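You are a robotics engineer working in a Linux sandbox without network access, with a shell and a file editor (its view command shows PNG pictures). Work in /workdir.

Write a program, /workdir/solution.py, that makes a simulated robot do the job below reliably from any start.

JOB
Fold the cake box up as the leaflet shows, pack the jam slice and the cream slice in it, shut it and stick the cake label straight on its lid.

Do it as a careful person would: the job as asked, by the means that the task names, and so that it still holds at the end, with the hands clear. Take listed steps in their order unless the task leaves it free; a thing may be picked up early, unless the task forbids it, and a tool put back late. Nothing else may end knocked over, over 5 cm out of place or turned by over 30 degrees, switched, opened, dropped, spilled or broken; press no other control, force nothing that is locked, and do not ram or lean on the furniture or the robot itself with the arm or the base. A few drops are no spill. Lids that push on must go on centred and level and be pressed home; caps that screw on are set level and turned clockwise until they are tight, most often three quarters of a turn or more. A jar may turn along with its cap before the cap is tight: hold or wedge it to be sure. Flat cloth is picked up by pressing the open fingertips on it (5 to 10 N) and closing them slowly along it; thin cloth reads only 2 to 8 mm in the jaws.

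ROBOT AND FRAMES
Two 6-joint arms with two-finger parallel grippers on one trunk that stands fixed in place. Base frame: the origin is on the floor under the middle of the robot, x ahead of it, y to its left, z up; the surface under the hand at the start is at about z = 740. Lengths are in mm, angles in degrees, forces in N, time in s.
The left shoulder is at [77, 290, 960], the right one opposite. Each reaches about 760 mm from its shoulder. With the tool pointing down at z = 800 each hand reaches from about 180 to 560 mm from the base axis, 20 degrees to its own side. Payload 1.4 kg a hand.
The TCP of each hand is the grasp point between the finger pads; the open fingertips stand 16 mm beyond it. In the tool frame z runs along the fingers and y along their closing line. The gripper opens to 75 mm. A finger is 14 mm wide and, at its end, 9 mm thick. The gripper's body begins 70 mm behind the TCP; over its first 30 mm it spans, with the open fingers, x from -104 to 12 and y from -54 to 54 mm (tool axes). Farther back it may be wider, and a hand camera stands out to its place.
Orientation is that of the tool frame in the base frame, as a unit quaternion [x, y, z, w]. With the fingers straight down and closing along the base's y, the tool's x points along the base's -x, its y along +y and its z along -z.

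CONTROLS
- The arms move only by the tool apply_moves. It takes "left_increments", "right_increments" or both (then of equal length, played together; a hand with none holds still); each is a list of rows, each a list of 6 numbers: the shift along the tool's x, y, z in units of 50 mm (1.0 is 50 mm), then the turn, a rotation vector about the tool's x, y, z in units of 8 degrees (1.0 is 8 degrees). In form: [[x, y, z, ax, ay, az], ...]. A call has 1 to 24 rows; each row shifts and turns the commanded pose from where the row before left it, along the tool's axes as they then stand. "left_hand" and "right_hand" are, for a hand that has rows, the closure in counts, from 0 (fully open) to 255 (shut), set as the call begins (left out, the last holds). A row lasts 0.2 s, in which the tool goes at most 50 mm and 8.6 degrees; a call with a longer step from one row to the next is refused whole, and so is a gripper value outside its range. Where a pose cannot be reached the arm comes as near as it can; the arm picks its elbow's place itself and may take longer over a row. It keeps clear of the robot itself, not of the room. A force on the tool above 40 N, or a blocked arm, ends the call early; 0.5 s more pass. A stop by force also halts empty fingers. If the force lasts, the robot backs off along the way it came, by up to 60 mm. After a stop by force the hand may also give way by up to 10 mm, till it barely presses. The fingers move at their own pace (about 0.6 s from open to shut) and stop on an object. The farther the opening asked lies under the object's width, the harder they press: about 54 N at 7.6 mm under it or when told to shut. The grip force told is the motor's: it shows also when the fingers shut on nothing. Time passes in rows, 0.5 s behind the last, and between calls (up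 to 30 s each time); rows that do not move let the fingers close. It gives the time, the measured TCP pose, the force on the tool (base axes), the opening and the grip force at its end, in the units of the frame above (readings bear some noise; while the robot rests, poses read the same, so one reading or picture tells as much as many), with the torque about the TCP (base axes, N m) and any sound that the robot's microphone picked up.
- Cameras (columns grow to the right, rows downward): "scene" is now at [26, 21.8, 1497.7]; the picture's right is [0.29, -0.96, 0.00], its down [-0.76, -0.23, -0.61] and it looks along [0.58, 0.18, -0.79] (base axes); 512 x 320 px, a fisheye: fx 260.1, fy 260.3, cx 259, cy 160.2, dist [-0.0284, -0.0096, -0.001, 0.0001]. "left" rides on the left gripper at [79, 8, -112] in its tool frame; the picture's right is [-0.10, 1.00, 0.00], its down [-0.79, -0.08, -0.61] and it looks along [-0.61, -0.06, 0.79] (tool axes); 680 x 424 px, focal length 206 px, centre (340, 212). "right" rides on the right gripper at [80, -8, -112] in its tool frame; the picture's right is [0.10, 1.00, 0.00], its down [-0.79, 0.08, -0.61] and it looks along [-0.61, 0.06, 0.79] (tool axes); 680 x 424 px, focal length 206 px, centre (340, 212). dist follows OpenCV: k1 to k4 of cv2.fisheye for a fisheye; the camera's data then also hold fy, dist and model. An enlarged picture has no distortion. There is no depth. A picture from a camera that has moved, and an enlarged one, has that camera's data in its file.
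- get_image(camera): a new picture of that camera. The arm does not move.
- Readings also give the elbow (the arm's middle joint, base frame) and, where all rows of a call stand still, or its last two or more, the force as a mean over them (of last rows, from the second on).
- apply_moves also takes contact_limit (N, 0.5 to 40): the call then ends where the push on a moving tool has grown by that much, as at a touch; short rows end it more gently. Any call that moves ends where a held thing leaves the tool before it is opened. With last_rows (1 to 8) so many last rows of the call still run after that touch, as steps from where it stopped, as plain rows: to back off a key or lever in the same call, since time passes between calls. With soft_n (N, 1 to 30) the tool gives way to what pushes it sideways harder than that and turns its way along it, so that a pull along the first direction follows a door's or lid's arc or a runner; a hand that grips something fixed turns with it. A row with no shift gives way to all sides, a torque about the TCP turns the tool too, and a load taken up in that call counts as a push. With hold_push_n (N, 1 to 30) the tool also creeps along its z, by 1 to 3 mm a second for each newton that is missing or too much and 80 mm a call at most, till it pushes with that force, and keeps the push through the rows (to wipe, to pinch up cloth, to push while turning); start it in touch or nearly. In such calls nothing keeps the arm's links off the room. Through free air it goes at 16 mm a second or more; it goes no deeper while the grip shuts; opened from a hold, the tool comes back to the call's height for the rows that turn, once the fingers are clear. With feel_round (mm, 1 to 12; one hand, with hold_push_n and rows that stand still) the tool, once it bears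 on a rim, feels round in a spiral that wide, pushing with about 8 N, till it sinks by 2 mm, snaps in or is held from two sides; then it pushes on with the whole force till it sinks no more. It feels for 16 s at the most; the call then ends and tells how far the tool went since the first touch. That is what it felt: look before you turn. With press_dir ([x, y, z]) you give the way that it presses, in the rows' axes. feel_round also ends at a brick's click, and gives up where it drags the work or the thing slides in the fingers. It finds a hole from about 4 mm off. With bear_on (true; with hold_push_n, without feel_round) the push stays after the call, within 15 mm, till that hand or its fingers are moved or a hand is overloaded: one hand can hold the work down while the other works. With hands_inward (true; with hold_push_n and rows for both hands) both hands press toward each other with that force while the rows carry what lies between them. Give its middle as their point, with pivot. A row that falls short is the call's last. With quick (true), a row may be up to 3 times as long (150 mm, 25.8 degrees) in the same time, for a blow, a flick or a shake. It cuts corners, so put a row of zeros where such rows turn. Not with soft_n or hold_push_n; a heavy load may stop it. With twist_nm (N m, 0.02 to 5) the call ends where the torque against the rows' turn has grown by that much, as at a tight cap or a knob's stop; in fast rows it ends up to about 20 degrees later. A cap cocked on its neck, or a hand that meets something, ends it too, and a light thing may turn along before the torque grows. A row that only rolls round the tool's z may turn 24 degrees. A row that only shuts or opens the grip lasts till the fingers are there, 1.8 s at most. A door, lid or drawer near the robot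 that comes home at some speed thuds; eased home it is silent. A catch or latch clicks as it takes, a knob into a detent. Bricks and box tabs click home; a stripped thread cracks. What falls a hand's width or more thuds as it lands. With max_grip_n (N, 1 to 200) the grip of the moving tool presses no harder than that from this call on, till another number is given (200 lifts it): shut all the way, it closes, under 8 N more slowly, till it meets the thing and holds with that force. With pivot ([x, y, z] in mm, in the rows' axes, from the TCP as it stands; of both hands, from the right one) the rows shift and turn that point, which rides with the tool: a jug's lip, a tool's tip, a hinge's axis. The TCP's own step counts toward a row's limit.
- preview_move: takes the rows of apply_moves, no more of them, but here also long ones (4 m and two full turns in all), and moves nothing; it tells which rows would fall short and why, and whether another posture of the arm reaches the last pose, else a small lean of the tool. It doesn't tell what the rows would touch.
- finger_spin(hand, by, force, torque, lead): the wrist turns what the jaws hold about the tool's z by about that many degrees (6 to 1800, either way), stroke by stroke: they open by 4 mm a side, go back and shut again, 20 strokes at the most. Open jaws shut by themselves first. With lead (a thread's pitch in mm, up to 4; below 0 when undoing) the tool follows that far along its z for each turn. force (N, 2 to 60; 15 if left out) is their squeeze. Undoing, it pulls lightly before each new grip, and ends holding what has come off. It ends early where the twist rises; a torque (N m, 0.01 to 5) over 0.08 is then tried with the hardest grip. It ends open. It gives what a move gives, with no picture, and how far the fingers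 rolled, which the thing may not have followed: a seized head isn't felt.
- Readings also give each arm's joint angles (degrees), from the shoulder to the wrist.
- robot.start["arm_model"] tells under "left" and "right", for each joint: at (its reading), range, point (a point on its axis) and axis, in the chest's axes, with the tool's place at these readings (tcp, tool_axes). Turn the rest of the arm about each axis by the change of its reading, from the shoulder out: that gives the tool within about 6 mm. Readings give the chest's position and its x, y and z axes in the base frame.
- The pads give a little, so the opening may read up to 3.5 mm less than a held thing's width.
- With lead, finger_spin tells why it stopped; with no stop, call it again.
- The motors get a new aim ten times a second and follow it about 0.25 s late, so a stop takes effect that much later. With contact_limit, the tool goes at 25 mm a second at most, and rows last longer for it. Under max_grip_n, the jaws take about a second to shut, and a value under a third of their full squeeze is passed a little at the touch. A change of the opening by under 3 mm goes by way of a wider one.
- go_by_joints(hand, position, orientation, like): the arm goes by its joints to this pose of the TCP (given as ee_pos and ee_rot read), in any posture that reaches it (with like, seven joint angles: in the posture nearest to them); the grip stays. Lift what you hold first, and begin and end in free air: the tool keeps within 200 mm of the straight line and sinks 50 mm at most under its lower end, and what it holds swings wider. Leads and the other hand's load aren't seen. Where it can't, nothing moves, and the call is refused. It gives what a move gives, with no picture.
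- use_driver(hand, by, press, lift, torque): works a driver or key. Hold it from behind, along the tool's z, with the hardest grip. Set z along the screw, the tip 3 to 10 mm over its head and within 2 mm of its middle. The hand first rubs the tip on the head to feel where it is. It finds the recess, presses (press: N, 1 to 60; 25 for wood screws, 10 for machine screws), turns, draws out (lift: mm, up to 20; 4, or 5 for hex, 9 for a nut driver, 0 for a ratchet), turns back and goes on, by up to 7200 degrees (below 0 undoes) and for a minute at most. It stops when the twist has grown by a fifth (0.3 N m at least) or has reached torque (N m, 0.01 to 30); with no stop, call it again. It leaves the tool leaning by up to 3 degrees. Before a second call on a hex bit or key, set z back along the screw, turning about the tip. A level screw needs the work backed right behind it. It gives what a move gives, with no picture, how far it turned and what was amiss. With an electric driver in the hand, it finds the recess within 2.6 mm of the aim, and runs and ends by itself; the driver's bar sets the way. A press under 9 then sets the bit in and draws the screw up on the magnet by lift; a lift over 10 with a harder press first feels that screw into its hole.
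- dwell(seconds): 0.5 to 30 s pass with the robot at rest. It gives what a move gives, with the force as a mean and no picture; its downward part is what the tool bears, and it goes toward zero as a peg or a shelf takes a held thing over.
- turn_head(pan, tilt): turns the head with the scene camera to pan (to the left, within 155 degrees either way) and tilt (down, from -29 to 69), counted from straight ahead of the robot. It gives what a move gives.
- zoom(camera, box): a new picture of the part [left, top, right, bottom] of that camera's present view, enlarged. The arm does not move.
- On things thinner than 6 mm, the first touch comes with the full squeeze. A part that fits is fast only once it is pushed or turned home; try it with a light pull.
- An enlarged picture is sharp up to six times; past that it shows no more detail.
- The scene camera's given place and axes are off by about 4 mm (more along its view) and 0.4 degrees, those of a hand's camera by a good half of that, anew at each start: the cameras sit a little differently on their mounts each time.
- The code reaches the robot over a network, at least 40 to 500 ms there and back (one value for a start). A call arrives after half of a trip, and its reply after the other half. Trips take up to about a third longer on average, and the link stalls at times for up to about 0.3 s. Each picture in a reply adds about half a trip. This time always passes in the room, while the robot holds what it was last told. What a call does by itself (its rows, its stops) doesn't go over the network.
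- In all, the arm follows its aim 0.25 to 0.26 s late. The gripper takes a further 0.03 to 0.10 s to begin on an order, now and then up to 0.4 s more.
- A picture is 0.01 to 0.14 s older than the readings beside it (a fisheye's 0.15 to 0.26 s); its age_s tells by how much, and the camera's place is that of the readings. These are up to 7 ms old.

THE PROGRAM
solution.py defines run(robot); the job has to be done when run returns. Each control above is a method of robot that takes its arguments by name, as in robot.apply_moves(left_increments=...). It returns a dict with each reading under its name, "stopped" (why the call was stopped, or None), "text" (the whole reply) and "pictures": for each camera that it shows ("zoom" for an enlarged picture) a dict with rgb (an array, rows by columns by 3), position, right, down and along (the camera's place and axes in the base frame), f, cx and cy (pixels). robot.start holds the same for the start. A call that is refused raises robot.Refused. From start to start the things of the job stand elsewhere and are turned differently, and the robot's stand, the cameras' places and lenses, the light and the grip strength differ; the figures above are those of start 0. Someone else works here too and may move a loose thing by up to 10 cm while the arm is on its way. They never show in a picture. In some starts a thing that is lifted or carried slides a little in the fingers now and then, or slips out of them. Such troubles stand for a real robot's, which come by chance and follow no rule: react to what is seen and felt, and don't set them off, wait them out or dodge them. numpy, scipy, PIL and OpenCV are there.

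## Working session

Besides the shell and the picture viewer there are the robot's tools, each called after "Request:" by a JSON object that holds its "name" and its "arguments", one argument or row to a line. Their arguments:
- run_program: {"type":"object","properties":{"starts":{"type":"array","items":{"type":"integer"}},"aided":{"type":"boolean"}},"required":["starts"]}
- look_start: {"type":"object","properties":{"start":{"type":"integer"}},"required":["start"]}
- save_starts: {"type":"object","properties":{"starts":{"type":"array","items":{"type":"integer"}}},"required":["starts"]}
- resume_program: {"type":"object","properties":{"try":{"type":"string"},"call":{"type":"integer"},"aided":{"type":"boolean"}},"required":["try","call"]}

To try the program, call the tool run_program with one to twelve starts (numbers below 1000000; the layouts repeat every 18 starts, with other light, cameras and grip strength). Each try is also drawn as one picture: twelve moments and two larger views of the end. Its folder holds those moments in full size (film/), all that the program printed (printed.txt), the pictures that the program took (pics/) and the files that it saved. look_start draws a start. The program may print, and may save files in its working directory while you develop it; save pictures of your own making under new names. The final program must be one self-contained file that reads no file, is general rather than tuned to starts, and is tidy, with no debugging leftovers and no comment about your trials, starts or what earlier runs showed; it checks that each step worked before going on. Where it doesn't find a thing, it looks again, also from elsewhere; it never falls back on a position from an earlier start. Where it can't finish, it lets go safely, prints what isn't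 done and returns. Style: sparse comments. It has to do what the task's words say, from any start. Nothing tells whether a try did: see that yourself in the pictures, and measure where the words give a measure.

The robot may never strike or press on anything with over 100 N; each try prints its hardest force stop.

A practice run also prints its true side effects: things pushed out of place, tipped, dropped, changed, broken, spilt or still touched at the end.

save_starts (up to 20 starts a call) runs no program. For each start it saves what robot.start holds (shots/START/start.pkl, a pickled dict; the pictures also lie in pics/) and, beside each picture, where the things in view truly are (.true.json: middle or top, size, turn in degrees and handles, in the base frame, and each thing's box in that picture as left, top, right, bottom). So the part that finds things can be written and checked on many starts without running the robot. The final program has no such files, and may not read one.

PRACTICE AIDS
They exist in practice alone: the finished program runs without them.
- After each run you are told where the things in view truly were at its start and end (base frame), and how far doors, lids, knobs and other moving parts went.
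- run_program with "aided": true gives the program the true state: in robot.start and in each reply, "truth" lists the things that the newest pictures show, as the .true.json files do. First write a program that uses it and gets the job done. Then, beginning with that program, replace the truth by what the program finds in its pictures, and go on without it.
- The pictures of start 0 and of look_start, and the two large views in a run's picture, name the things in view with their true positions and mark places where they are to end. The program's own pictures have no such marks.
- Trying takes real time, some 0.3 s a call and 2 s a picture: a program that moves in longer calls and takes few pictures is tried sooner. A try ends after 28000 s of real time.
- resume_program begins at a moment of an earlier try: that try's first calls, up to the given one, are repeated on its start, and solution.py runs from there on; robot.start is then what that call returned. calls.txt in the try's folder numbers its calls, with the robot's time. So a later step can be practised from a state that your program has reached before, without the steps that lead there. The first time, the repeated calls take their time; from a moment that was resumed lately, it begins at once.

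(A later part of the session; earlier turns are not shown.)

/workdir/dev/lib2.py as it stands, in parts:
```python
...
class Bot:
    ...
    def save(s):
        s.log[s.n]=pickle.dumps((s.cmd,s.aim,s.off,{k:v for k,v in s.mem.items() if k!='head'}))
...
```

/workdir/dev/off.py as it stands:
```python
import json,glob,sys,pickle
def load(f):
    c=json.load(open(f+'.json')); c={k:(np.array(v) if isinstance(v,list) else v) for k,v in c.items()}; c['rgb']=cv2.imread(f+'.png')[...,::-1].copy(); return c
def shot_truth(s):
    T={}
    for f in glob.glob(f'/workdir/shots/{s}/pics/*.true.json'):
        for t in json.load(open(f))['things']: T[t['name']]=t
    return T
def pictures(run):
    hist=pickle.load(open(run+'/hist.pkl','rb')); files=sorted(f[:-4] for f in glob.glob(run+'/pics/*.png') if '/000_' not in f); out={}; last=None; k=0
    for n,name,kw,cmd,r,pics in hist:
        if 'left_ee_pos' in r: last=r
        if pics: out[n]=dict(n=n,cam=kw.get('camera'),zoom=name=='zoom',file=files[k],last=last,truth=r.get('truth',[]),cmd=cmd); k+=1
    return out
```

View /tmp/a.png

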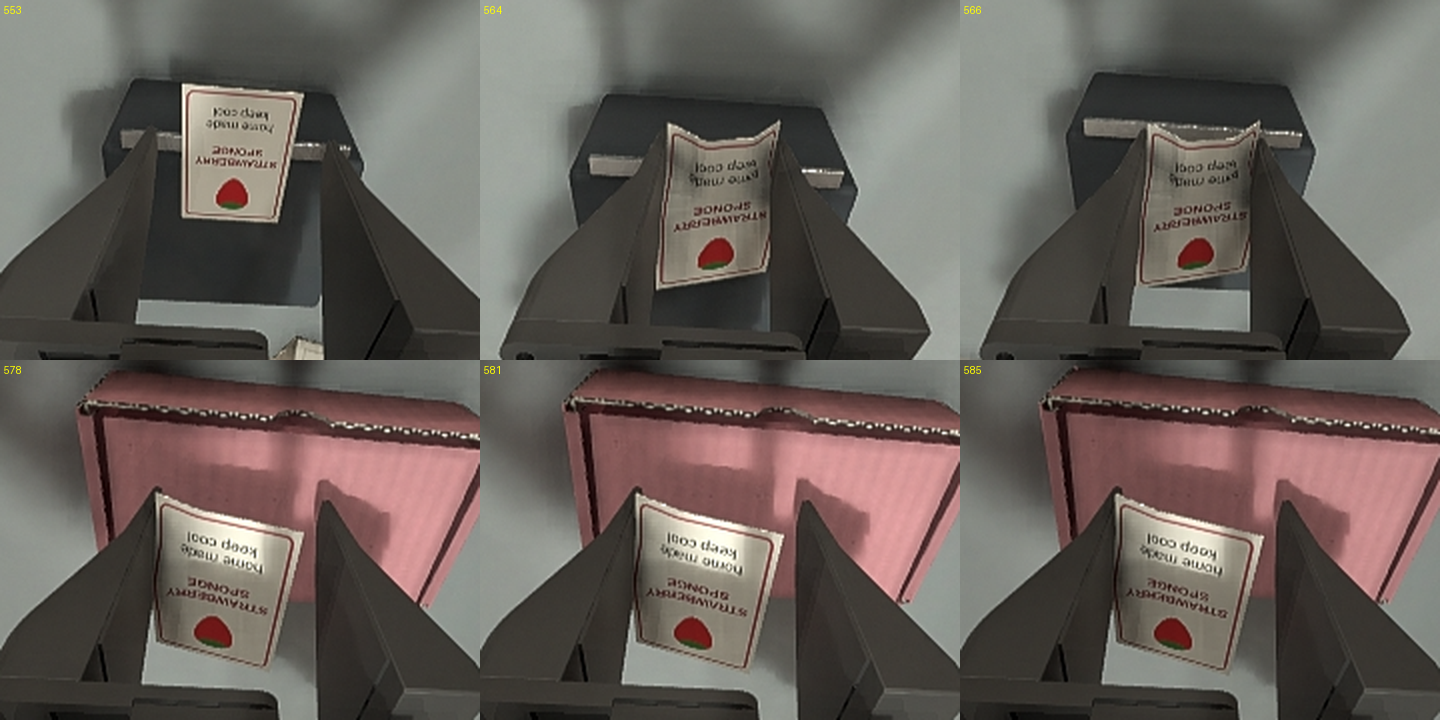

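```bash
cd /workdir && cp solution.py dev/final_093.py && for i in 0 1 2 3; do cp dev/f$i.py dev/f${i}_093.py; done && python3 - <<'E'
from PIL import Image,ImageDraw
import glob
im=Image.new('RGB',(6*270,6*240))
for k,s in enumerate(range(200,212)):
    fs=sorted(f for f in glob.glob(f'runs/093_start{s}/pics/*_right.png') if int(f.split('/')[-1].split('_')[0])>450)
    for j,f in enumerate(fs[:3]):
        if j==2: f=fs[3]
        a=Image.open(f).crop((260,140,395,260)).resize((270,240),Image.LANCZOS)
        ImageDraw.Draw(a).text((4,4),f'{s} {f.split("/")[-1]}',fill='yellow'); im.paste(a,((k%2*3+j)*270,k//2*240))
im.save('/tmp/a.png')
E
cat dev/e63.py; cat dev/lb.py
```

```text
def lab(b):
    t=truth().get(LABEL); return (world(t['centre']),t['yaw'],t['tilt']) if t else None
def run(robot):
    b=Bot(robot); calibrate(b); home,yaw0=locate(b,LABEL); h='right'; k0=int(abs(robot.start['left_ee_pos'][0])*10); count={True:k0,False:k0}
    for n in range(16):
        try: held=take_label(b,h)
        except Upset as e:
            print('T miss',e); back_off(b)
            if 'seen' in str(e): break
            continue
        high=held>24; count[high]+=1; kind='ABC'[count[high]%3] if high else 'AB'[count[high]%2]
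        along=rot(Z,yaw0)[:,1]; U=rot(Z,yaw0)[:,0]; R=frame(-Z,-along); lean=(held-19)*(kind=='C'); Q=home-along*(26+.25*lean)+Z*2; R=rot(U,-lean)@R; spot=(-7.5,0,16); Q=Q+along*7.5
        b.go(h,20,tip(Q+Z*22,R,spot)); b.settle(h,2); b.go(h,8,tip(Q,R,spot),hold=1); b.settle(h); b.hand_view(h); before=lab(b); del b.exits[h]
        for gap in((48,58) if kind=='A' else(43,46.5,50,58)): b.grip(h,gap,rows=2)
        b.go(h,10,tip(Q+Z*30,R,spot),hold=1); b.hand_view(h); after=lab(b)
        if before and after: print('T',kind,held,'turn',after[1]-before[1],'at',np.round((after[0]-home)@rot(Z,yaw0)),'tilt',before[2],after[2],'yaw',after[1]-round(yaw0),'call',D.n)
        b.go(h,tip(Q+Z*70,R,spot))
import sys,pickle,cv2,numpy as np,re
exec(open('/workdir/dev/off.py').read())
T=[]
for a in sys.argv[1:]:
    run='/workdir/runs/'+a.replace('/','_start'); P=pictures(run); H=[p for p in P.values() if p['cam']=='right' and p['n']>400]; held=re.findall(r'  held (\S+)',open(run+'/log.txt').read())[-1]; col=[]
    for p in H[-2:]:
        im=cv2.imread(p['file']+'.png')[150:290,270:410].astype(float); im=np.clip(im*200/np.percentile(im,97),0,255).astype(np.uint8); im=cv2.resize(im,None,fx=2,fy=2,interpolation=cv2.INTER_CUBIC); cv2.putText(im,f'{a} {p["n"]} {held}',(4,16),0,.5,(0,255,255),1); col.append(im)
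        t=[t for t in p['truth'] if t['name']=='cake label']; print(a,p['n'],t and {k:t[0].get(k) for k in('centre','yaw','tilt')},round(p['last']['right_finger_gap'],1))
    T.append(np.vstack(col))
cv2.imwrite('/workdir/pics/m.png',np.vstack([np.hstack(T[i:i+5]) for i in range(0,len(T),5)]))
```

View /tmp/a.png

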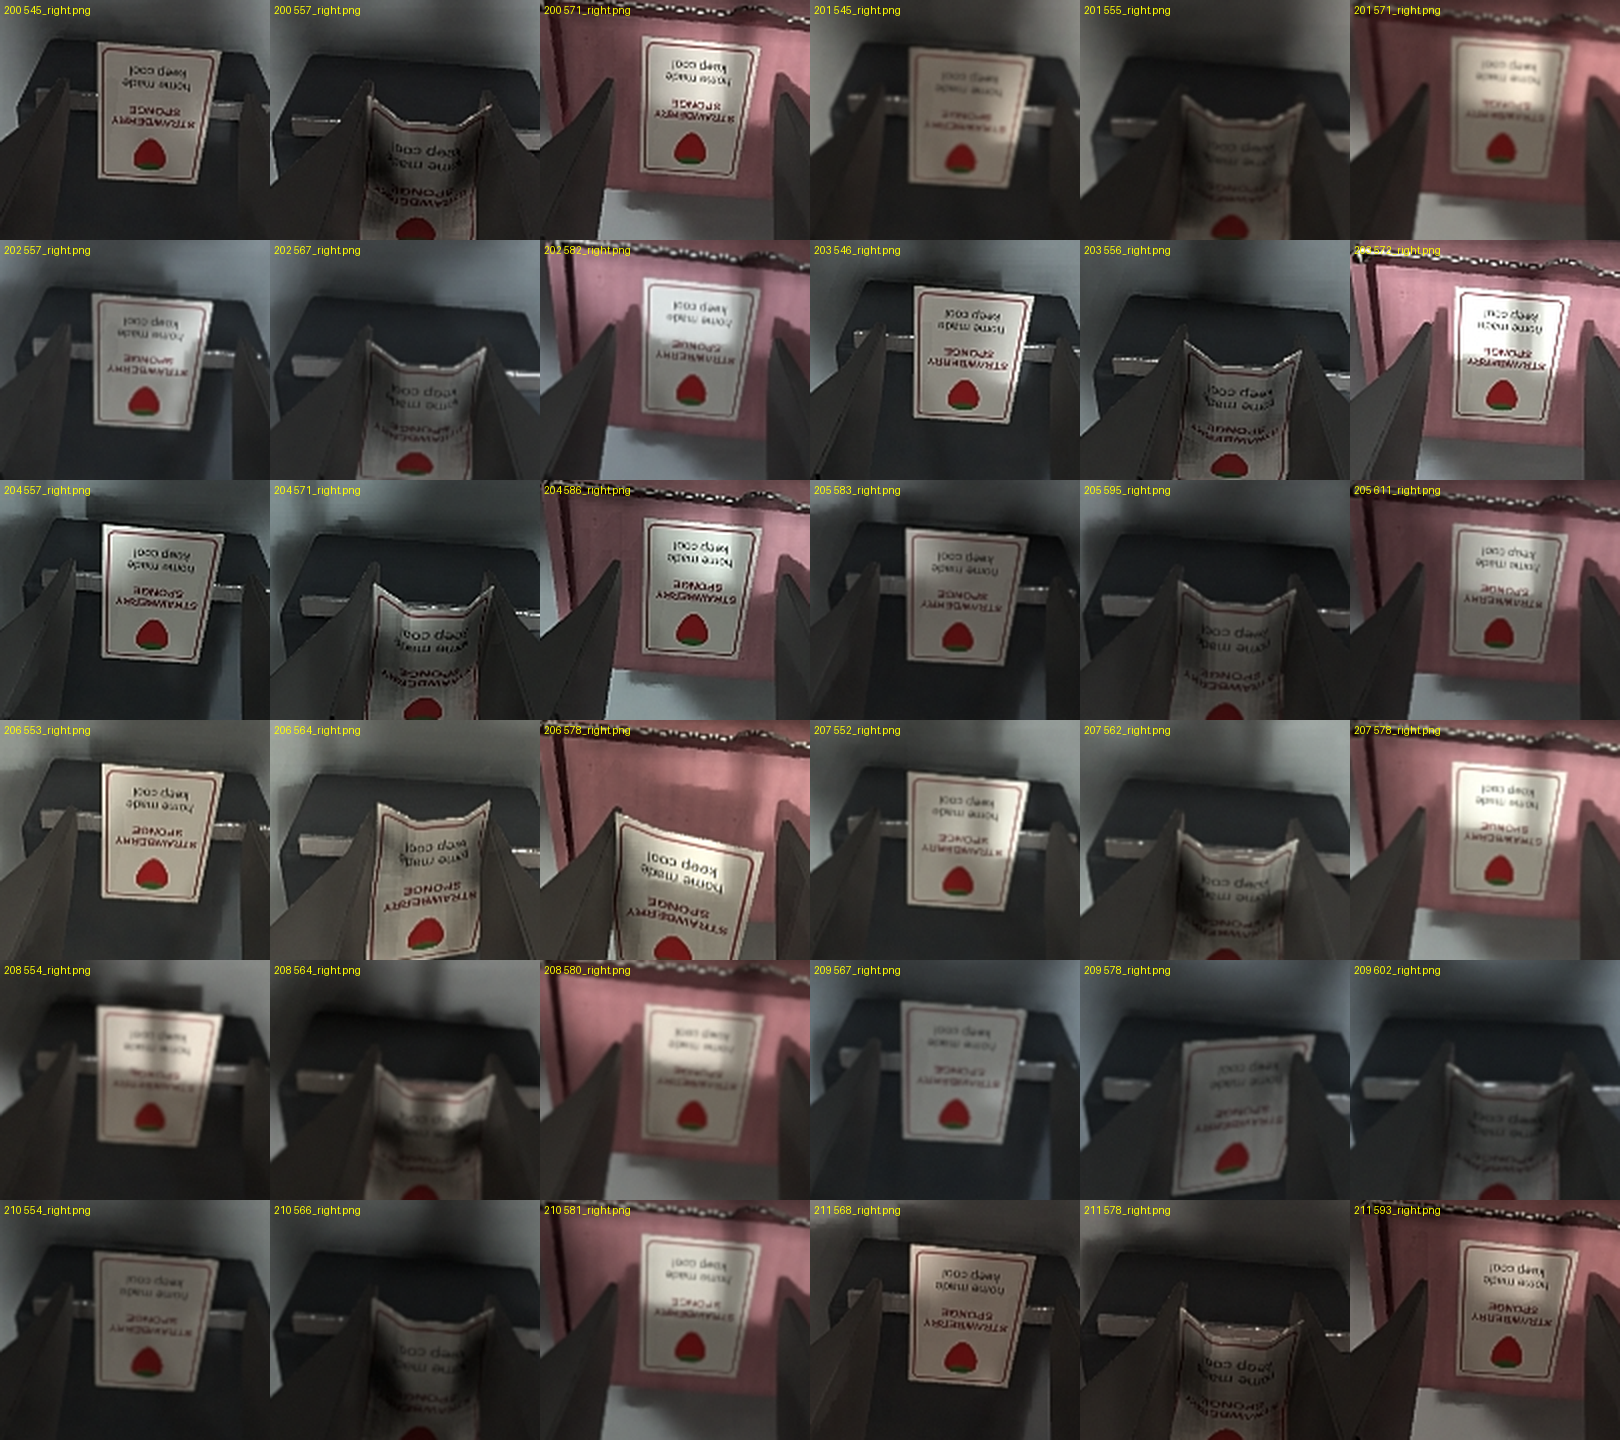

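```bash
cd /workdir && cat runs/093_start206/pics/578_right.json | head -c 900; echo; ls runs/092*/ | head -20; grep -h -B2 -A3 "miss" runs/092*/log.txt 2>/dev/null | head -30; grep -H "^T " runs/092*/printed.txt runs/092*/log.txt 2>/dev/null | awk '{print}' | cut -c1-150 | grep -v "tilt [0-9.]* 0" | head -30
python3 - <<'E'
from PIL import Image,ImageDraw
a=Image.open('/workdir/runs/093_start206/pics/578_right.png').crop((280,170,400,290)).resize((840,840),Image.LANCZOS)
b=Image.open('/workdir/runs/093_start206/pics/566_right.png').crop((280,170,400,290)).resize((840,840),Image.LANCZOS)
im=Image.new('RGB',(1680,840)); im.paste(a,(0,0)); im.paste(b,(840,0)); im.save('/tmp/a.png')
E
```

```text
{"position": [250.9, -55.9, 951.8], "right": [-0.1224, 0.9921, 0.0266], "down": [0.8089, 0.0842, 0.5819], "along": [0.5751, 0.0927, -0.8129], "f": 206.3, "cx": 340.0, "cy": 212.0, "age_s": 0.015}
runs/092_start103/:
calls.txt
film
film.png
hist.pkl
log.txt
marks.pkl
pics
printed.txt
solution.py

runs/092_start106/:
calls.txt
film
film.png
hist.pkl
log.txt
marks.pkl
pics
printed.txt
  sunk 10.2 38.0
  held -6.0 1.22
T miss the label is not in the fingers
56 LOOK q0.89 [-0.1 -0.7] 0.0 
57 FOUND cake label 0.83 [ 378.2 -335.4  815. ] -83 [-3.1  1.2] -0.6
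  close cake label 0.77 [ 0.6 -2.2  0. ] 0.5
--
  held 6.0 0.97
  held -42.0 1.37
T miss the label is not in the fingers
110 LOOK q0.89 [-0.2 -0.7] 0.0 
111 FOUND cake label 0.83 [ 375.5 -336.4  815. ] -91 [-2.8  1.2] -0.3
  close cake label 0.76 [ 0.5 -2.1  0. ] 0.6
--
  sunk 10.4 38.6
  held 18.0 0.57
T miss the label is not in the fingers
373 LOOK q0.89 [-0.2 -0.7] 0.0 
374 FOUND cake label 0.33 [ 314.4 -288.6  815. ] -175 [ 59.7 160.4] -11.6
376 FOUND cake label 0.33 [ 438.  -572.3  815. ] 69 [ 183.4 -123.3] 51.3
380 FOUND cake label 0.09 [ 505.  -476.5  815. ] -90 [252.4 -26.5] -65.0
384 FOUND cake label 0.16 [ 479.7 -262.8  815. ] 83 [241.1 185.3] 86.0
T miss the cake label is not to be seen
--
  sunk 9.8 38.5
  held -1.0 1.25
T miss the label is not in the fingers
492 LOOK q0.94 [-0.3 -0.3] 0.0 
493 FOUND cake label 0.82 [ 500.6 -326.5  815. ] -67 [1.8 0.2] 0.0
  close cake label 0.77 [2.6 1.1 0. ] 0.1
runs/092_start103/log.txt:T B 25.0 turn 0.0 at [2. 1. 1.] tilt 7 1 yaw -1.0 call 60
runs/092_start103/log.txt:T C 30.0 turn -4.0 at [4. 2. 1.] tilt 24 2 yaw 0.0 call 91
runs/092_start103/log.txt:T C 27.0 turn 0.0 at [2. 1. 0.] tilt 18 2 yaw -1.0 call 190
runs/092_start103/log.txt:T A 16.0 turn 0.0 at [ 1. -2.  0.] tilt 13 2 yaw -1.0 call 223
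runs/092_start103/log.txt:T B 18.0 turn 0.0 at [2. 1. 0.] tilt 14 2 yaw -1.0 call 255
runs/092_start103/log.txt:T A 23.0 turn 0.0 at [ 1. -4.  1.] tilt 1 1 yaw -1.0 call 285
runs/092_start103/log.txt:T B 22.0 turn 0.0 at [ 3. -3.  1.] tilt 12 1 yaw -1.0 call 317
runs/092_start103/log.txt:T A 26.0 turn 0.0 at [2. 0. 1.] tilt 7 1 yaw -1.0 call 380
runs/092_start103/log.txt:T B 22.0 turn -5.0 at [ 2. -1.  0.] tilt 21 1 yaw -2.0 call 416
runs/092_start103/log.txt:T A 22.0 turn 0.0 at [ 3. -0.  1.] tilt 13 1 yaw 0.0 call 449
runs/092_start103/log.txt:T B 24.0 turn -1.0 at [ 3. -0.  0.] tilt 8 2 yaw -1.0 call 482
runs/092_start103/log.txt:T A 18.0 turn -1.0 at [ 2. -2.  0.] tilt 10 1 yaw -1.0 call 512
runs/092_start106/log.txt:T miss the label is not in the fingers
runs/092_start106/log.txt:T miss the label is not in the fingers
runs/092_start106/log.txt:T A 24.0 turn -2.0 at [1. 4. 1.] tilt 13 3 yaw -2.0 call 197
runs/092_start106/log.txt:T B 22.0 turn -1.0 at [0. 2. 0.] tilt 13 2 yaw 0.0 call 229
runs/092_start106/log.txt:T A 26.0 turn -4.0 at [0. 1. 0.] tilt 27 1 yaw -2.0 call 349
runs/092_start106/log.txt:T miss the label is not in the fingers
runs/092_start106/log.txt:T miss the cake label is not to be seen
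runs/092_start112/log.txt:T A 21.0 turn -1.0 at [ 0. -4.  0.] tilt 9 3 yaw -1.0 call 59
runs/092_start112/log.txt:T A 19.0 turn 0.0 at [-0. -5.  0.] tilt 8 2 yaw 0.0 call 123
runs/092_start112/log.txt:T A 18.0 turn 0.0 at [ 0. -4.  0.] tilt 8 1 yaw 0.0 call 187
runs/092_start112/log.txt:T B 26.0 turn 0.0 at [ 1. -5.  1.] tilt 11 1 yaw 0.0 call 220
runs/092_start112/log.txt:T B 24.0 turn 0.0 at [ 0. -7.  0.] tilt 4 1 yaw 0.0 call 251
runs/092_start112/log.txt:T A 20.0 turn 0.0 at [-1. -5.  0.] tilt 11 2 yaw 0.0 call 279
runs/092_start112/log.txt:T C 25.0 turn 0.0 at [-0. -5.  0.] tilt 11 2 yaw 0.0 call 311
runs/092_start112/log.txt:T B 23.0 turn 0.0 at [ 0. -4.  0.] tilt 4 2 yaw 0.0 call 405
runs/092_start112/log.txt:T A 25.0 turn 0.0 at [ 1. -4.  0.] tilt 2 1 yaw 0.0 call 468
runs/092_start112/log.txt:T miss the label is not in the fingers
runs/092_start117/log.txt:T A 23.0 turn -1.0 at [-1. -3.  1.] tilt 5 1 yaw -1.0 call 60
```

View /tmp/a.png

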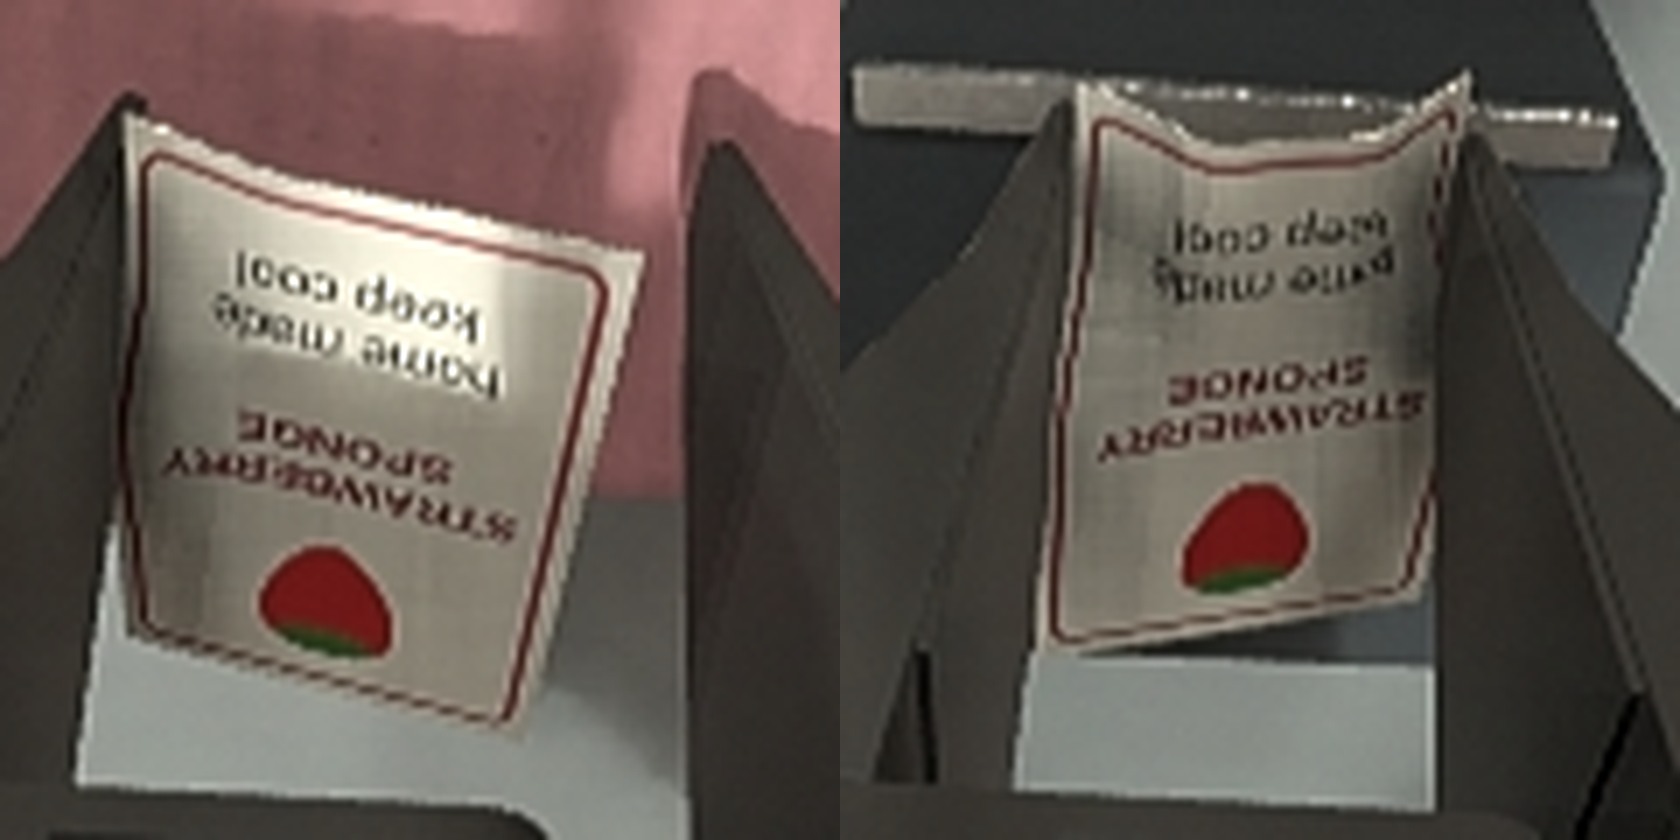

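```bash
cd /workdir && python3 - <<'E'
import numpy as np,cv2
np.set_printoptions(precision=1,suppress=True)
K=np.array([[206.3,0,340],[0,206.3,212],[0,0,1]])
px=np.array([(125,115),(643,255),(520,740),(130,635)])/7+(280,170)-.5
obj=np.array([(-24,-35,0),(24,-35,0),(24,35,0),(-24,35,0)],float)
n,rs,ts,err=cv2.solvePnPGeneric(obj,px,K,None,flags=cv2.SOLVEPNP_IPPE)
C=np.array([[0.10,1.00,0.00],[-0.79,0.08,-0.61],[-0.61,0.06,0.79]]).T
for r,t,e in zip(rs,ts,err):
    P=(obj@cv2.Rodrigues(r)[0].T+t.ravel())@C.T+(80,-8,-112); print(e,P)
px=(np.array([(1080,85),(1468,72),(1420,600),(1042,655)])-(840,0))/7+(280,170)-.5
for p in px:
    d=C@np.r_[(p-(340,212))/206.3,1]; print([ (np.array((80,-8,-112))+d*(y+8)/d[1]) for y in ((-19.3,) if p[0]<330 else (19.3,))])
E
grep -n "" runs/092_start106/log.txt | sed -n '/^[0-9]*:.*held 18.0 0.57/,+1p' ; grep -h -E "sunk|held|^T" runs/092*/log.txt | awk '/sunk/{s=$0} /held/{h=h" "$2} /^T/{print s,h,$0; h=""}' | cut -c1-130 | head -100; grep -n -A16 "^def take_label" dev/f2.py
```

```text
[0.6] [[ 10.  -28.5   1.1]
 [  9.4  18.2 -11.1]
 [-60.8  17.1 -12.2]
 [-60.2 -29.6   0. ]]
[8.6] [[ -5.7 -26.4  28.1]
 [-16.7  20.5  26.4]
 [-18.8  17.6 -43.4]
 [ -7.8 -29.3 -41.7]]
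[array([  7.4, -19.3,  14.1])]
[array([11.8, 19.3, 15.8])]
[array([-32.8,  19.3, -14.3])]
[array([-46.1, -19.3, -13.9])]
100:  held 18.0 0.57
101:T miss the label is not in the fingers
  sunk 9.5 38.6  25.0 25.0 T B 25.0 turn 0.0 at [2. 1. 1.] tilt 7 1 yaw -1.0 call 60
  sunk 9.2 38.1  31.0 30.0 T C 30.0 turn -4.0 at [4. 2. 1.] tilt 24 2 yaw 0.0 call 91
  sunk 8.8 38.1  ['stopped 27.0 27.0 T A 27.0 turn 0.0 at [ 3. -0.  0.] tilt 1 0 yaw -1.0 call 123
  sunk 8.8 38.4  26.0 26.0 T B 26.0 turn 0.0 at [2. 0. 1.] tilt 4 0 yaw -1.0 call 157
  sunk 9.1 38.4  ['stopped 27.0 27.0 T C 27.0 turn 0.0 at [2. 1. 0.] tilt 18 2 yaw -1.0 call 190
  sunk 8.9 38.9  16.0 16.0 T A 16.0 turn 0.0 at [ 1. -2.  0.] tilt 13 2 yaw -1.0 call 223
  sunk 9.2 37.7  19.0 18.0 T B 18.0 turn 0.0 at [2. 1. 0.] tilt 14 2 yaw -1.0 call 255
  sunk 9.0 38.8  22.0 23.0 T A 23.0 turn 0.0 at [ 1. -4.  1.] tilt 1 1 yaw -1.0 call 285
  sunk 9.2 38.6  ['stopped 21.0 22.0 T B 22.0 turn 0.0 at [ 3. -3.  1.] tilt 12 1 yaw -1.0 call 317
  sunk 9.0 38.6  23.0 23.0 T A 23.0 turn -4.0 at [5. 1. 0.] tilt 9 0 yaw -4.0 call 348
  sunk 9.1 38.1  ['stopped 26.0 26.0 T A 26.0 turn 0.0 at [2. 0. 1.] tilt 7 1 yaw -1.0 call 380
  sunk 9.2 38.7  ['stopped 22.0 22.0 T B 22.0 turn -5.0 at [ 2. -1.  0.] tilt 21 1 yaw -2.0 call 416
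  sunk 9.4 39.0  ['stopped 20.0 22.0 T A 22.0 turn 0.0 at [ 3. -0.  1.] tilt 13 1 yaw 0.0 call 449
  sunk 9.3 38.4  23.0 24.0 T B 24.0 turn -1.0 at [ 3. -0.  0.] tilt 8 2 yaw -1.0 call 482
  sunk 8.7 38.8  17.0 18.0 T A 18.0 turn -1.0 at [ 2. -2.  0.] tilt 10 1 yaw -1.0 call 512
  sunk 8.9 38.9  27.0 27.0 T B 27.0 turn 1.0 at [ 1. -4.  0.] tilt 1 0 yaw 0.0 call 545
  sunk 10.2 38.0  ['stopped -6.0 T miss the label is not in the fingers
  sunk 10.9 38.1  21.0 22.0 T B 22.0 turn 0.0 at [-1.  3.  0.] tilt 14 0 yaw 0.0 call 85
  sunk 10.6 38.5  6.0 -42.0 T miss the label is not in the fingers
  sunk 10.3 38.0  19.0 20.0 T A 20.0 turn 0.0 at [-1.  3.  0.] tilt 10 0 yaw 0.0 call 136
  sunk 10.6 38.7  19.0 18.0 T B 18.0 turn 0.0 at [-1. -0.  0.] tilt 5 0 yaw 0.0 call 167
  sunk 10.5 38.1  24.0 24.0 T A 24.0 turn -2.0 at [1. 4. 1.] tilt 13 3 yaw -2.0 call 197
  sunk 10.5 38.7  22.0 22.0 T B 22.0 turn -1.0 at [0. 2. 0.] tilt 13 2 yaw 0.0 call 229
  sunk 10.4 38.8  21.0 22.0 T A 22.0 turn -1.0 at [-1.  2.  0.] tilt 14 0 yaw -1.0 call 258
  sunk 10.6 39.0  18.0 18.0 T B 18.0 turn -1.0 at [-2.  3.  0.] tilt 13 0 yaw -1.0 call 289
  sunk 10.8 38.3  22.0 22.0 T A 22.0 turn 1.0 at [ 0. -0.  0.] tilt 21 0 yaw -1.0 call 319
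  sunk 10.3 38.3  26.0 26.0 T A 26.0 turn -4.0 at [0. 1. 0.] tilt 27 1 yaw -2.0 call 349
  sunk 10.4 38.6  18.0 T miss the label is not in the fingers
  sunk 10.4 38.6  T miss the cake label is not to be seen
  sunk 9.8 38.3  20.0 21.0 T A 21.0 turn -1.0 at [ 0. -4.  0.] tilt 9 3 yaw -1.0 call 59
  sunk 10.4 38.4  25.0 23.0 T B 23.0 turn 0.0 at [-0. -6.  0.] tilt 3 0 yaw 0.0 call 91
  sunk 8.6 43.5  ['stopped 18.0 19.0 T A 19.0 turn 0.0 at [-0. -5.  0.] tilt 8 2 yaw 0.0 call 123
  sunk 10.0 38.3  23.0 23.0 T B 23.0 turn 0.0 at [-1. -4.  0.] tilt 6 0 yaw 0.0 call 156
  sunk 10.2 38.2  ['stopped 17.0 18.0 T A 18.0 turn 0.0 at [ 0. -4.  0.] tilt 8 1 yaw 0.0 call 187
  sunk 10.1 38.2  26.0 26.0 T B 26.0 turn 0.0 at [ 1. -5.  1.] tilt 11 1 yaw 0.0 call 220
  sunk 10.2 37.8  22.0 24.0 T B 24.0 turn 0.0 at [ 0. -7.  0.] tilt 4 1 yaw 0.0 call 251
  sunk 10.0 39.0  19.0 20.0 T A 20.0 turn 0.0 at [-1. -5.  0.] tilt 11 2 yaw 0.0 call 279
  sunk 10.1 38.3  25.0 25.0 T C 25.0 turn 0.0 at [-0. -5.  0.] tilt 11 2 yaw 0.0 call 311
  sunk 10.6 37.7  19.0 18.0 T B 18.0 turn 0.0 at [-1. -4.  0.] tilt 11 0 yaw 0.0 call 343
  sunk 10.0 38.8  23.0 23.0 T A 23.0 turn 0.0 at [-1. -4.  0.] tilt 5 0 yaw 0.0 call 373
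  sunk 9.1 38.9  ['stopped 23.0 23.0 T B 23.0 turn 0.0 at [ 0. -4.  0.] tilt 4 2 yaw 0.0 call 405
  sunk 10.4 39.0  24.0 24.0 T A 24.0 turn 0.0 at [ 0. -4.  0.] tilt 3 0 yaw 0.0 call 437
  sunk 10.2 38.4  ['stopped 25.0 25.0 T A 25.0 turn 0.0 at [ 1. -4.  0.] tilt 2 1 yaw 0.0 call 468
  sunk 9.8 38.5  -1.0 T miss the label is not in the fingers
  sunk 8.6 43.4  ['stopped 21.0 22.0 T B 22.0 turn 0.0 at [ 1. -7.  1.] tilt 5 0 yaw 0.0 call 523
  sunk 10.9 38.8  ['stopped 23.0 23.0 T A 23.0 turn -1.0 at [-1. -3.  1.] tilt 5 1 yaw -1.0 call 60
  sunk 10.9 37.8  ['stopped 29.0 29.0 T A 29.0 turn 0.0 at [-2. -1.  1.] tilt 3 1 yaw -1.0 call 93
  sunk 10.6 38.9  17.0 17.0 T B 17.0 turn 0.0 at [ 0. -1.  0.] tilt 15 2 yaw -1.0 call 126
  sunk 10.4 38.5  ['stopped 19.0 19.0 T A 19.0 turn 6.0 at [-1.  4.  0.] tilt 42 0 yaw 2.0 call 157
  sunk 11.2 37.5  ['stopped 23.0 23.0 T B 23.0 turn 0.0 at [-0. -3.  1.] tilt 9 1 yaw -1.0 call 194
  sunk 10.2 38.8  16.0 16.0 T A 16.0 turn 0.0 at [ 1. -3.  1.] tilt 14 0 yaw -1.0 call 226
  sunk 10.6 38.5  25.0 25.0 T B 25.0 turn 4.0 at [-1. -0.  0.] tilt 18 1 yaw 1.0 call 258
  sunk 10.6 38.8  20.0 21.0 T B 21.0 turn 0.0 at [ 0. -1.  0.] tilt 8 1 yaw -1.0 call 289
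  sunk 10.7 38.9  21.0 22.0 T A 22.0 turn 2.0 at [-0.  0.  0.] tilt 9 0 yaw 1.0 call 318
  sunk 10.6 38.7  ['stopped 27.0 26.0 T C 26.0 turn -3.0 at [ 1. -4.  0.] tilt 9 1 yaw -3.0 call 352
  sunk 10.6 39.1  22.0 22.0 T B 22.0 turn 1.0 at [-1. -2.  0.] tilt 6 0 yaw 0.0 call 386
  sunk 10.7 38.3  23.0 23.0 T A 23.0 turn 1.0 at [0. 2. 1.] tilt 8 0 yaw 0.0 call 415
  sunk 10.3 37.6  27.0 27.0 T A 27.0 turn 0.0 at [ 0. -2.  0.] tilt 5 0 yaw -1.0 call 445
  sunk 10.4 37.9  ['stopped 25.0 25.0 T B 25.0 turn 0.0 at [ 0. -2.  0.] tilt 5 0 yaw -1.0 call 478
  sunk 10.9 38.1  23.0 23.0 T B 23.0 turn 0.0 at [0. 2. 0.] tilt 9 0 yaw -1.0 call 512
  sunk 11.1 38.5  ['stopped 30.0 T miss the label is not in the fingers
  sunk 9.6 38.4  20.0 21.0 T B 21.0 turn 0.0 at [ 3. -1.  0.] tilt 9 2 yaw -1.0 call 60
  sunk 9.4 39.0  17.0 17.0 T A 17.0 turn 1.0 at [ 3. -3.  0.] tilt 13 2 yaw 0.0 call 91
  sunk 9.7 38.6  21.0 22.0 T B 22.0 turn 0.0 at [ 3. -1.  0.] tilt 7 1 yaw -1.0 call 122
  sunk 9.4 37.4  17.0 17.0 T A 17.0 turn 0.0 at [ 4. -2.  1.] tilt 12 1 yaw -1.0 call 152
  sunk 9.6 38.9  14.0 14.0 T B 14.0 turn 0.0 at [ 2. -4.  0.] tilt 15 1 yaw -1.0 call 184
  sunk 9.6 39.0  18.0 17.0 T A 17.0 turn 0.0 at [ 2. -1.  1.] tilt 19 1 yaw -1.0 call 213
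  sunk 9.5 38.4  24.0 24.0 T B 24.0 turn -2.0 at [ 3. -4.  1.] tilt 15 1 yaw -1.0 call 244
  sunk 9.7 38.5  22.0 22.0 T A 22.0 turn 0.0 at [ 3. -1.  1.] tilt 7 1 yaw -1.0 call 274
  sunk 9.4 38.7  16.0 16.0 T B 16.0 turn -1.0 at [ 2. -1.  0.] tilt 14 2 yaw -1.0 call 306
  sunk 9.5 37.7  24.0 25.0 T A 25.0 turn -4.0 at [ 3. -2.  0.] tilt 25 1 yaw -2.0 call 336
  sunk 9.7 39.0  21.0 21.0 T A 21.0 turn -4.0 at [ 2. -3.  0.] tilt 17 2 yaw -2.0 call 366
  sunk 8.7 37.7  ['stopped 16.0 16.0 T B 16.0 turn 0.0 at [ 3. -2.  1.] tilt 12 0 yaw -1.0 call 399
  sunk 9.6 38.7  25.0 26.0 T B 26.0 turn 0.0 at [ 3. -4.  0.] tilt 2 0 yaw -1.0 call 433
  sunk 9.7 37.8  18.0 18.0 T A 18.0 turn 0.0 at [ 2. -2.  0.] tilt 13 2 yaw -1.0 call 462
  sunk 9.7 39.0  24.0 25.0 T C 25.0 turn -2.0 at [4. 1. 0.] tilt 16 1 yaw -1.0 call 493
  sunk 9.4 38.7  ['stopped 20.0 20.0 T B 20.0 turn 0.0 at [ 3. -1.  0.] tilt 14 1 yaw -1.0 call 526
  sunk 10.7 38.2  ['stopped 24.0 24.0 T A 24.0 turn 0.0 at [-1. -2.  1.] tilt 5 0 yaw 0.0 call 59
  sunk 10.5 38.1  27.0 27.0 T C 27.0 turn 0.0 at [ 0. -2.  0.] tilt 15 2 yaw 1.0 call 93
  sunk 10.8 38.5  23.0 23.0 T B 23.0 turn 0.0 at [-1. -1.  1.] tilt 15 1 yaw 0.0 call 125
  sunk 10.5 38.3  24.0 25.0 T A 25.0 turn 0.0 at [-2. -2.  0.] tilt 15 2 yaw 0.0 call 156
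  sunk 10.5 38.5  22.0 23.0 T A 23.0 turn -3.0 at [ 1. -1.  0.] tilt 7 1 yaw -3.0 call 185
  sunk 10.7 38.6  29.0 29.0 T B 29.0 turn 0.0 at [-0. -3.  0.] tilt 1 0 yaw 0.0 call 217
  sunk 10.6 38.6  ['stopped 19.0 20.0 T B 20.0 turn 0.0 at [-0. -3.  1.] tilt 8 1 yaw 0.0 call 251
  sunk 10.6 38.2  20.0 20.0 T A 20.0 turn -4.0 at [-0. -3.  0.] tilt 12 0 yaw -3.0 call 282
  sunk 10.4 38.0  26.0 27.0 T C 27.0 turn 0.0 at [ 0. -2.  0.] tilt 7 0 yaw 0.0 call 311
  sunk 9.0 38.1  ['stopped 23.0 23.0 T B 23.0 turn 0.0 at [ 0. -2.  0.] tilt 7 0 yaw 0.0 call 345
  sunk 11.3 38.3  ['stopped 26.0 27.0 T A 27.0 turn -1.0 at [-0. -3.  0.] tilt 2 2 yaw -1.0 call 379
  sunk 10.4 38.7  28.0 28.0 T B 28.0 turn -5.0 at [2. 1. 1.] tilt 15 2 yaw -3.0 call 412
  sunk 10.9 37.7  ['stopped 28.0 28.0 T C 28.0 turn 0.0 at [-1. -2.  0.] tilt 5 1 yaw 0.0 call 446
  sunk 9.8 38.3  3.0 T miss the label is not in the fingers
  sunk 11.0 38.2  ['stopped 29.0 29.0 T A 29.0 turn -6.0 at [ 1. -3.  0.] tilt 6 1 yaw -6.0 call 501
  sunk 10.2 39.0  17.0 18.0 T A 18.0 turn 0.0 at [-1. -3.  2.] tilt 12 2 yaw 0.0 call 533
328:def take_label(b,h):
329-    """Bows the label up between the fingers, so that they keep off its glue."""
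330-    b.stow(h); look(b,OTHER[h]); P,yaw=locate(b,LABEL); along=rot(Z,yaw)[:,1]; R=frame(-Z,-along); P=P-along*24.5
331-    b.go(h,tip(P+Z*60,R),tip(P+Z*25,R),gap=62); b.settle(h,2); P=close_look(b,h,LABEL)-along*24.5; b.go(h,tip(P+Z*12,R),8,tip(P+Z*5,R)); b.settle(h,2)
332-    def depth(): return P[2]-b.at(h)[2]
333-    for k in range(5):
334-        if depth()<3.2: b.nudge(h,-Z*min(4-depth(),6)-along*2*(k>2),4)
335-    '# sinking while the jaws close slowly makes the label bow upward'
336-    b.grip(h,52); b.exits[h]=([tip(P+Z*4,R)],58,[tip(P+Z*60,R)]); note('  sunk',round(depth(),1)); b.nudge(h,-Z*7,1,gap=38.5,max_grip_n=6,hold=1); note('  sunk',round(depth(),1),b.gap(h))
337-    for _ in range(3):
338-        if depth()<8.5 or b.gap(h)>45: b.nudge(h,-Z*2-along*1.5,1.2,hold=1); note('  sunk',round(depth(),1),b.gap(h))
339-    b.grip(h,38.5,rows=2); b.go(h,8,tip(P+Z*8,R),hold=1); check_label(b,h)
340-    b.exits[h]=((25,tip(P+Z*40,R),8,tip(P+Z*2,R)),*b.exits[h][1:]); b.go(h,20,tip(P+Z*40,R),hold=1); check_label(b,h)
341-def on_lid(b,c):
342-    score,P,yaw=find(c,LABEL,b.O+b.B@V(22,0,54),40,heading(b.B),(210,130,145)); note('  label',round(score,2),(P-b.O)@b.B,round(yaw-heading(b.B),1))
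343-    return (P,yaw) if score>.5 else None
344-def lay_label(b):
```

```bash
cd /workdir && cat dev/dbg.py | cut -c1-260; diff <(tail -15 runs/092_start103/solution.py) <(tail -15 dev/e63.py) && echo "e63 appended"; sed -n 318,327p dev/f2.py; sed -n 344,356p dev/f2.py; sed -n 498,514p runs/093_start206/calls.txt
```

```text
import sys,pickle,time,contextlib,traceback
np.set_printoptions(precision=1,suppress=True,linewidth=200)
note=print
STD=('clock','left_','right_','chest','head pan','left joints','right joints')
class D:
    n=0; hist=[]; marks=[]; ang={}; names=(); reply={}; d=None; upsets=[]; t0=time.time()
def truth(): return {t['name'].replace('cake box ',''):t for t in D.reply.get('truth',[])}
def world(P): O0,Q,Ot=D.d; return O0+Q@(V(*P)-Ot)
def dev_call(b,name,kw,r):
    D.n+=1; D.reply=r; ex=[l[:200] for l in r['text'].split('\n') if l and not l.startswith(STD+('stops so far',)) and l!='taken' and 'times; it has' not in l]
    if ex: print(f'  [{D.n}]',ex)
    D.ang.update({''.join(w[0] for w in n.split()):t['now'] for n,t in truth().items() if 'now' in t})
    if 'cake box' in truth(): D.box=truth()['cake box']
    D.hist.append((D.n,name,kw,dict(b.cmd),{k:v for k,v in r.items() if k!='pictures'},{k:{a:x for a,x in v.items() if a!='rgb'} for k,v in r.get('pictures',{}).items()}))
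def dev_lean(b,h,lean): pass
def dev_plan(b,ways,kw): pass
def touch(b,*a,**k): pass
def tell(b,*names): D.names=names
def mark(b,tag): D.marks.append((D.n,tag,dict(b.prior),b.O,b.B))
def dev_frame(b):
    t=getattr(D,'box',None)
    if t: D.d=(b.O,b.B@rot(Z,-t['yaw']),V(*t['centre'][:2],740)); print('CAL',D.n,b.O-D.d[2],round(heading(D.d[1]),2))
def dev_look(b,best):
    q,O,B,A,_=best; mark(b,sys._getframe(2).f_code.co_name); t=truth().get('cake box'); D.marks[-1]+=(q,O,B,dict(A))
    if t and D.d: Bt=D.d[1]@rot(Z,t['yaw']); print(D.n,f'LOOK q{q:.2f}',(Bt.T@(O-world((*t['centre'][:2],740))))[:2],round(logm(Bt.T@B)[2],1),f"tilt{t['tilt']}" if t.get('tilt') else '',*[f'{h}{D.ang.get(h,0):.0f}{A[h]-D.ang.get(h,0):+.0f}' for h in HINGES if 
    else: print(D.n,f'LOOK q{q:.2f}',O[:2],round(heading(B),1),*[f'{h}{A[h]:.0f}' for h in HINGES if abs(A[h])>5])
def dev_stray(b,n): mark(b,'stray'); print(D.n,'STRAY',n)
def dev_found(b,name,score,P,yaw):
    t=truth().get(name); mark(b,'found '+name)
    print(D.n,'FOUND',name,round(score,2),P,round(yaw),*(((P-world(t['centre']))[:2],round((yaw-t['yaw']-heading(D.d[1])+90)%180-90,1)) if t and D.d else()))
def dev_upset(b,step,e): D.upsets.append(f'{step.__name__}@{D.n}: {e}'); print(D.n,'UPSET',step.__name__,e)
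def peek(b,h):
    if PEEK: b.call('get_image',camera=h); mark(b,'peek '+h+' '+sys._getframe(1).f_code.co_name)
def glance(b): b.scene(b.O+b.B@V(0,55,20)); mark(b,'glance')
def load(b,h):
    q=ik(h,*b.read(h))[0]; qc=ik(h,*b.cmd[h])[0]; p,R,J,_=fk(h,q); return np.linalg.solve(J.T,STIFFNESS*np.radians(qc-q)*1000)[:3]
def st(b,t,h):
    c=truth().get('cake box',{}); T={''.join(w[0] for w in n.split()) for n,x in truth().items() if 'now' in x}
    print(D.n,int(b.last['clock']),t,*[f'{n}={D.ang[n]:.0f}'+'?'*(n not in T) for n in D.names if n in D.ang],'|',*[int(x) for x in c.get('centre',())[:2]],c.get('yaw',''),c.get('tilt') or '',np.round((b.at(h)-b.O)@b.B).astype(int),np.round(b.B.T@load(b,h)).as
job=run; BOTS=[]; bot_init=Bot.__init__
def keep(s,r): bot_init(s,r); BOTS.append(s)
Bot.__init__=keep
def run(robot):
    err=''
    with open('log.txt','w',buffering=1) as f,contextlib.redirect_stdout(f):
        try: job(robot)
        except Exception as e: err=repr(e)[:100]+' '+' '.join(f'{t.name}:{t.lineno}' for t in traceback.extract_tb(e.__traceback__)[1:7]); print(traceback.format_exc())
    b=BOTS[0]; pickle.dump(D.hist,open('hist.pkl','wb')); pickle.dump((D.marks,b.error,dict(eye=b.eye,d=D.d,pink=b.pink,mount=b.mount,table=b.table,things=b.things)),open('marks.pkl','wb'))
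    print(D.n,int(b.last['clock']),err,*D.upsets,*[l for l in open('log.txt') if l.startswith('Not done')],sep='; ')
1,8d0
< def load(b,h):
<     q=ik(h,*b.read(h))[0]; qc=ik(h,*b.cmd[h])[0]; p,R,J,_=fk(h,q); return np.linalg.solve(J.T,STIFFNESS*np.radians(qc-q)*1000)[:3]
< def st(b,t,h):
<     c=truth().get('cake box',{}); T={''.join(w[0] for w in n.split()) for n,x in truth().items() if 'now' in x}
<     print(D.n,int(b.last['clock']),t,*[f'{n}={D.ang[n]:.0f}'+'?'*(n not in T) for n in D.names if n in D.ang],'|',*[int(x) for x in c.get('centre',())[:2]],c.get('yaw',''),c.get('tilt') or '',np.round((b.at(h)-b.O)@b.B).astype(int),np.round(b.B.T@load(b,h)).astype(int))
< job=run; BOTS=[]; bot_init=Bot.__init__
< def keep(s,r): bot_init(s,r); BOTS.append(s)
< Bot.__init__=keep
10,15c2,15
<     err=''
<     with open('log.txt','w',buffering=1) as f,contextlib.redirect_stdout(f):
<         try: job(robot)
<         except Exception as e: err=repr(e)[:100]+' '+' '.join(f'{t.name}:{t.lineno}' for t in traceback.extract_tb(e.__traceback__)[1:7]); print(traceback.format_exc())
<     b=BOTS[0]; pickle.dump(D.hist,open('hist.pkl','wb')); pickle.dump((D.marks,b.error,dict(eye=b.eye,d=D.d,pink=b.pink,mount=b.mount,table=b.table,things=b.things)),open('marks.pkl','wb'))
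<     print(D.n,int(b.last['clock']),err,*D.upsets,*[l for l in open('log.txt') if l.startswith('Not done')],sep='; ')
---
>     b=Bot(robot); calibrate(b); home,yaw0=locate(b,LABEL); h='right'; k0=int(abs(robot.start['left_ee_pos'][0])*10); count={True:k0,False:k0}
>     for n in range(16):
>         try: held=take_label(b,h)
>         except Upset as e:
>             print('T miss',e); back_off(b)
>             if 'seen' in str(e): break
>             continue
>         high=held>24; count[high]+=1; kind='ABC'[count[high]%3] if high else 'AB'[count[high]%2]
>         along=rot(Z,yaw0)[:,1]; U=rot(Z,yaw0)[:,0]; R=frame(-Z,-along); lean=(held-19)*(kind=='C'); Q=home-along*(26+.25*lean)+Z*2; R=rot(U,-lean)@R; spot=(-7.5,0,16); Q=Q+along*7.5
>         b.go(h,20,tip(Q+Z*22,R,spot)); b.settle(h,2); b.go(h,8,tip(Q,R,spot),hold=1); b.settle(h); b.hand_view(h); before=lab(b); del b.exits[h]
>         for gap in((48,58) if kind=='A' else(43,46.5,50,58)): b.grip(h,gap,rows=2)
>         b.go(h,10,tip(Q+Z*30,R,spot),hold=1); b.hand_view(h); after=lab(b)
>         if before and after: print('T',kind,held,'turn',after[1]-before[1],'at',np.round((after[0]-home)@rot(Z,yaw0)),'tilt',before[2],after[2],'yaw',after[1]-round(yaw0),'call',D.n)
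>         b.go(h,tip(Q+Z*70,R,spot))
def shut_lid(b):
    look(b,*HANDS); h='left' if b.O[1]>15 else 'right'
    if b.A['l']<-20: tuck_in(b,h)
    if b.A['l']<65: raise Upset('the tuck flap has missed the box')
    press_home(b,h); confirm(b,*HANDS,l=82)
def check_label(b,h):
    """A label that is well held shows its strawberry between the fingers, above their tips."""
    c=b.hand_view(h)[0]; p,R=b.pose(h); y,z=np.meshgrid(np.arange(-14,15.),np.arange(-40,61.))
    red=cv2.blur(tones(sample(c['rgb'],project(c,p+np.stack(np.broadcast_arrays(-45,y,z),-1)@R.T)))[...,1],(9,7)); note('  held',16-z.flat[red.argmax()],round(float(red.max()-np.median(red)),2))
    if red.max()-np.median(red)<.6 or z.flat[red.argmax()]>10: raise Upset('the label is not in the fingers')
def lay_label(b):
    h='right'; take_label(b,h); touch(b,'l'); W=bring_over(b,h,lambda W:[tip(W(22,-27,z),frame(-Z,-b.B[:,1])) for z in(115,80)])
    U,Vv=b.B.T[:2]; R=frame(-Z,-Vv); Q=W(22,-27,54.5); b.settle(h,2); peek(b,h); b.go(h,8,tip(Q,R),hold=1); b.settle(h); st(b,'lay',h); del b.exits[h]
    '# small steps let the bow out gently, so that the label drops straight'
    for gap in(43,46.5,50,58): b.grip(h,gap,rows=2)
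    for _ in range(3):
        b.go(h,10,tip(Q+Z*30,R),hold=1)
        if on_lid(b,b.hand_view(h)[0]): return
        '# it may cling to a finger: wipe its far end on to the lid'
        b.go(h,10,tip(Q+Z*2,R),*[tip(Q,rot(U,-lean)@R,(-7.5,0,16)) for lean in(10,32)],hold=2)
    raise Upset('the label is not on the lid')
def press_label(b):
    h='right'; look(b,*HANDS); found=on_lid(b,b.sight.c)
498 786.1 s zoom
499 786.9 s zoom
500 789.3 s apply_moves
501 790.2 s apply_moves
502 791.1 s apply_moves
503 791.3 s get_image
504 792.6 s apply_moves
505 793.4 s apply_moves
506 794.3 s apply_moves
507 795.4 s apply_moves
508 796.4 s apply_moves
509 797.3 s apply_moves
510 800.3 s apply_moves
511 801.3 s apply_moves
512 802.4 s apply_moves
513 803.8 s apply_moves
514 804.0 s get_image
```

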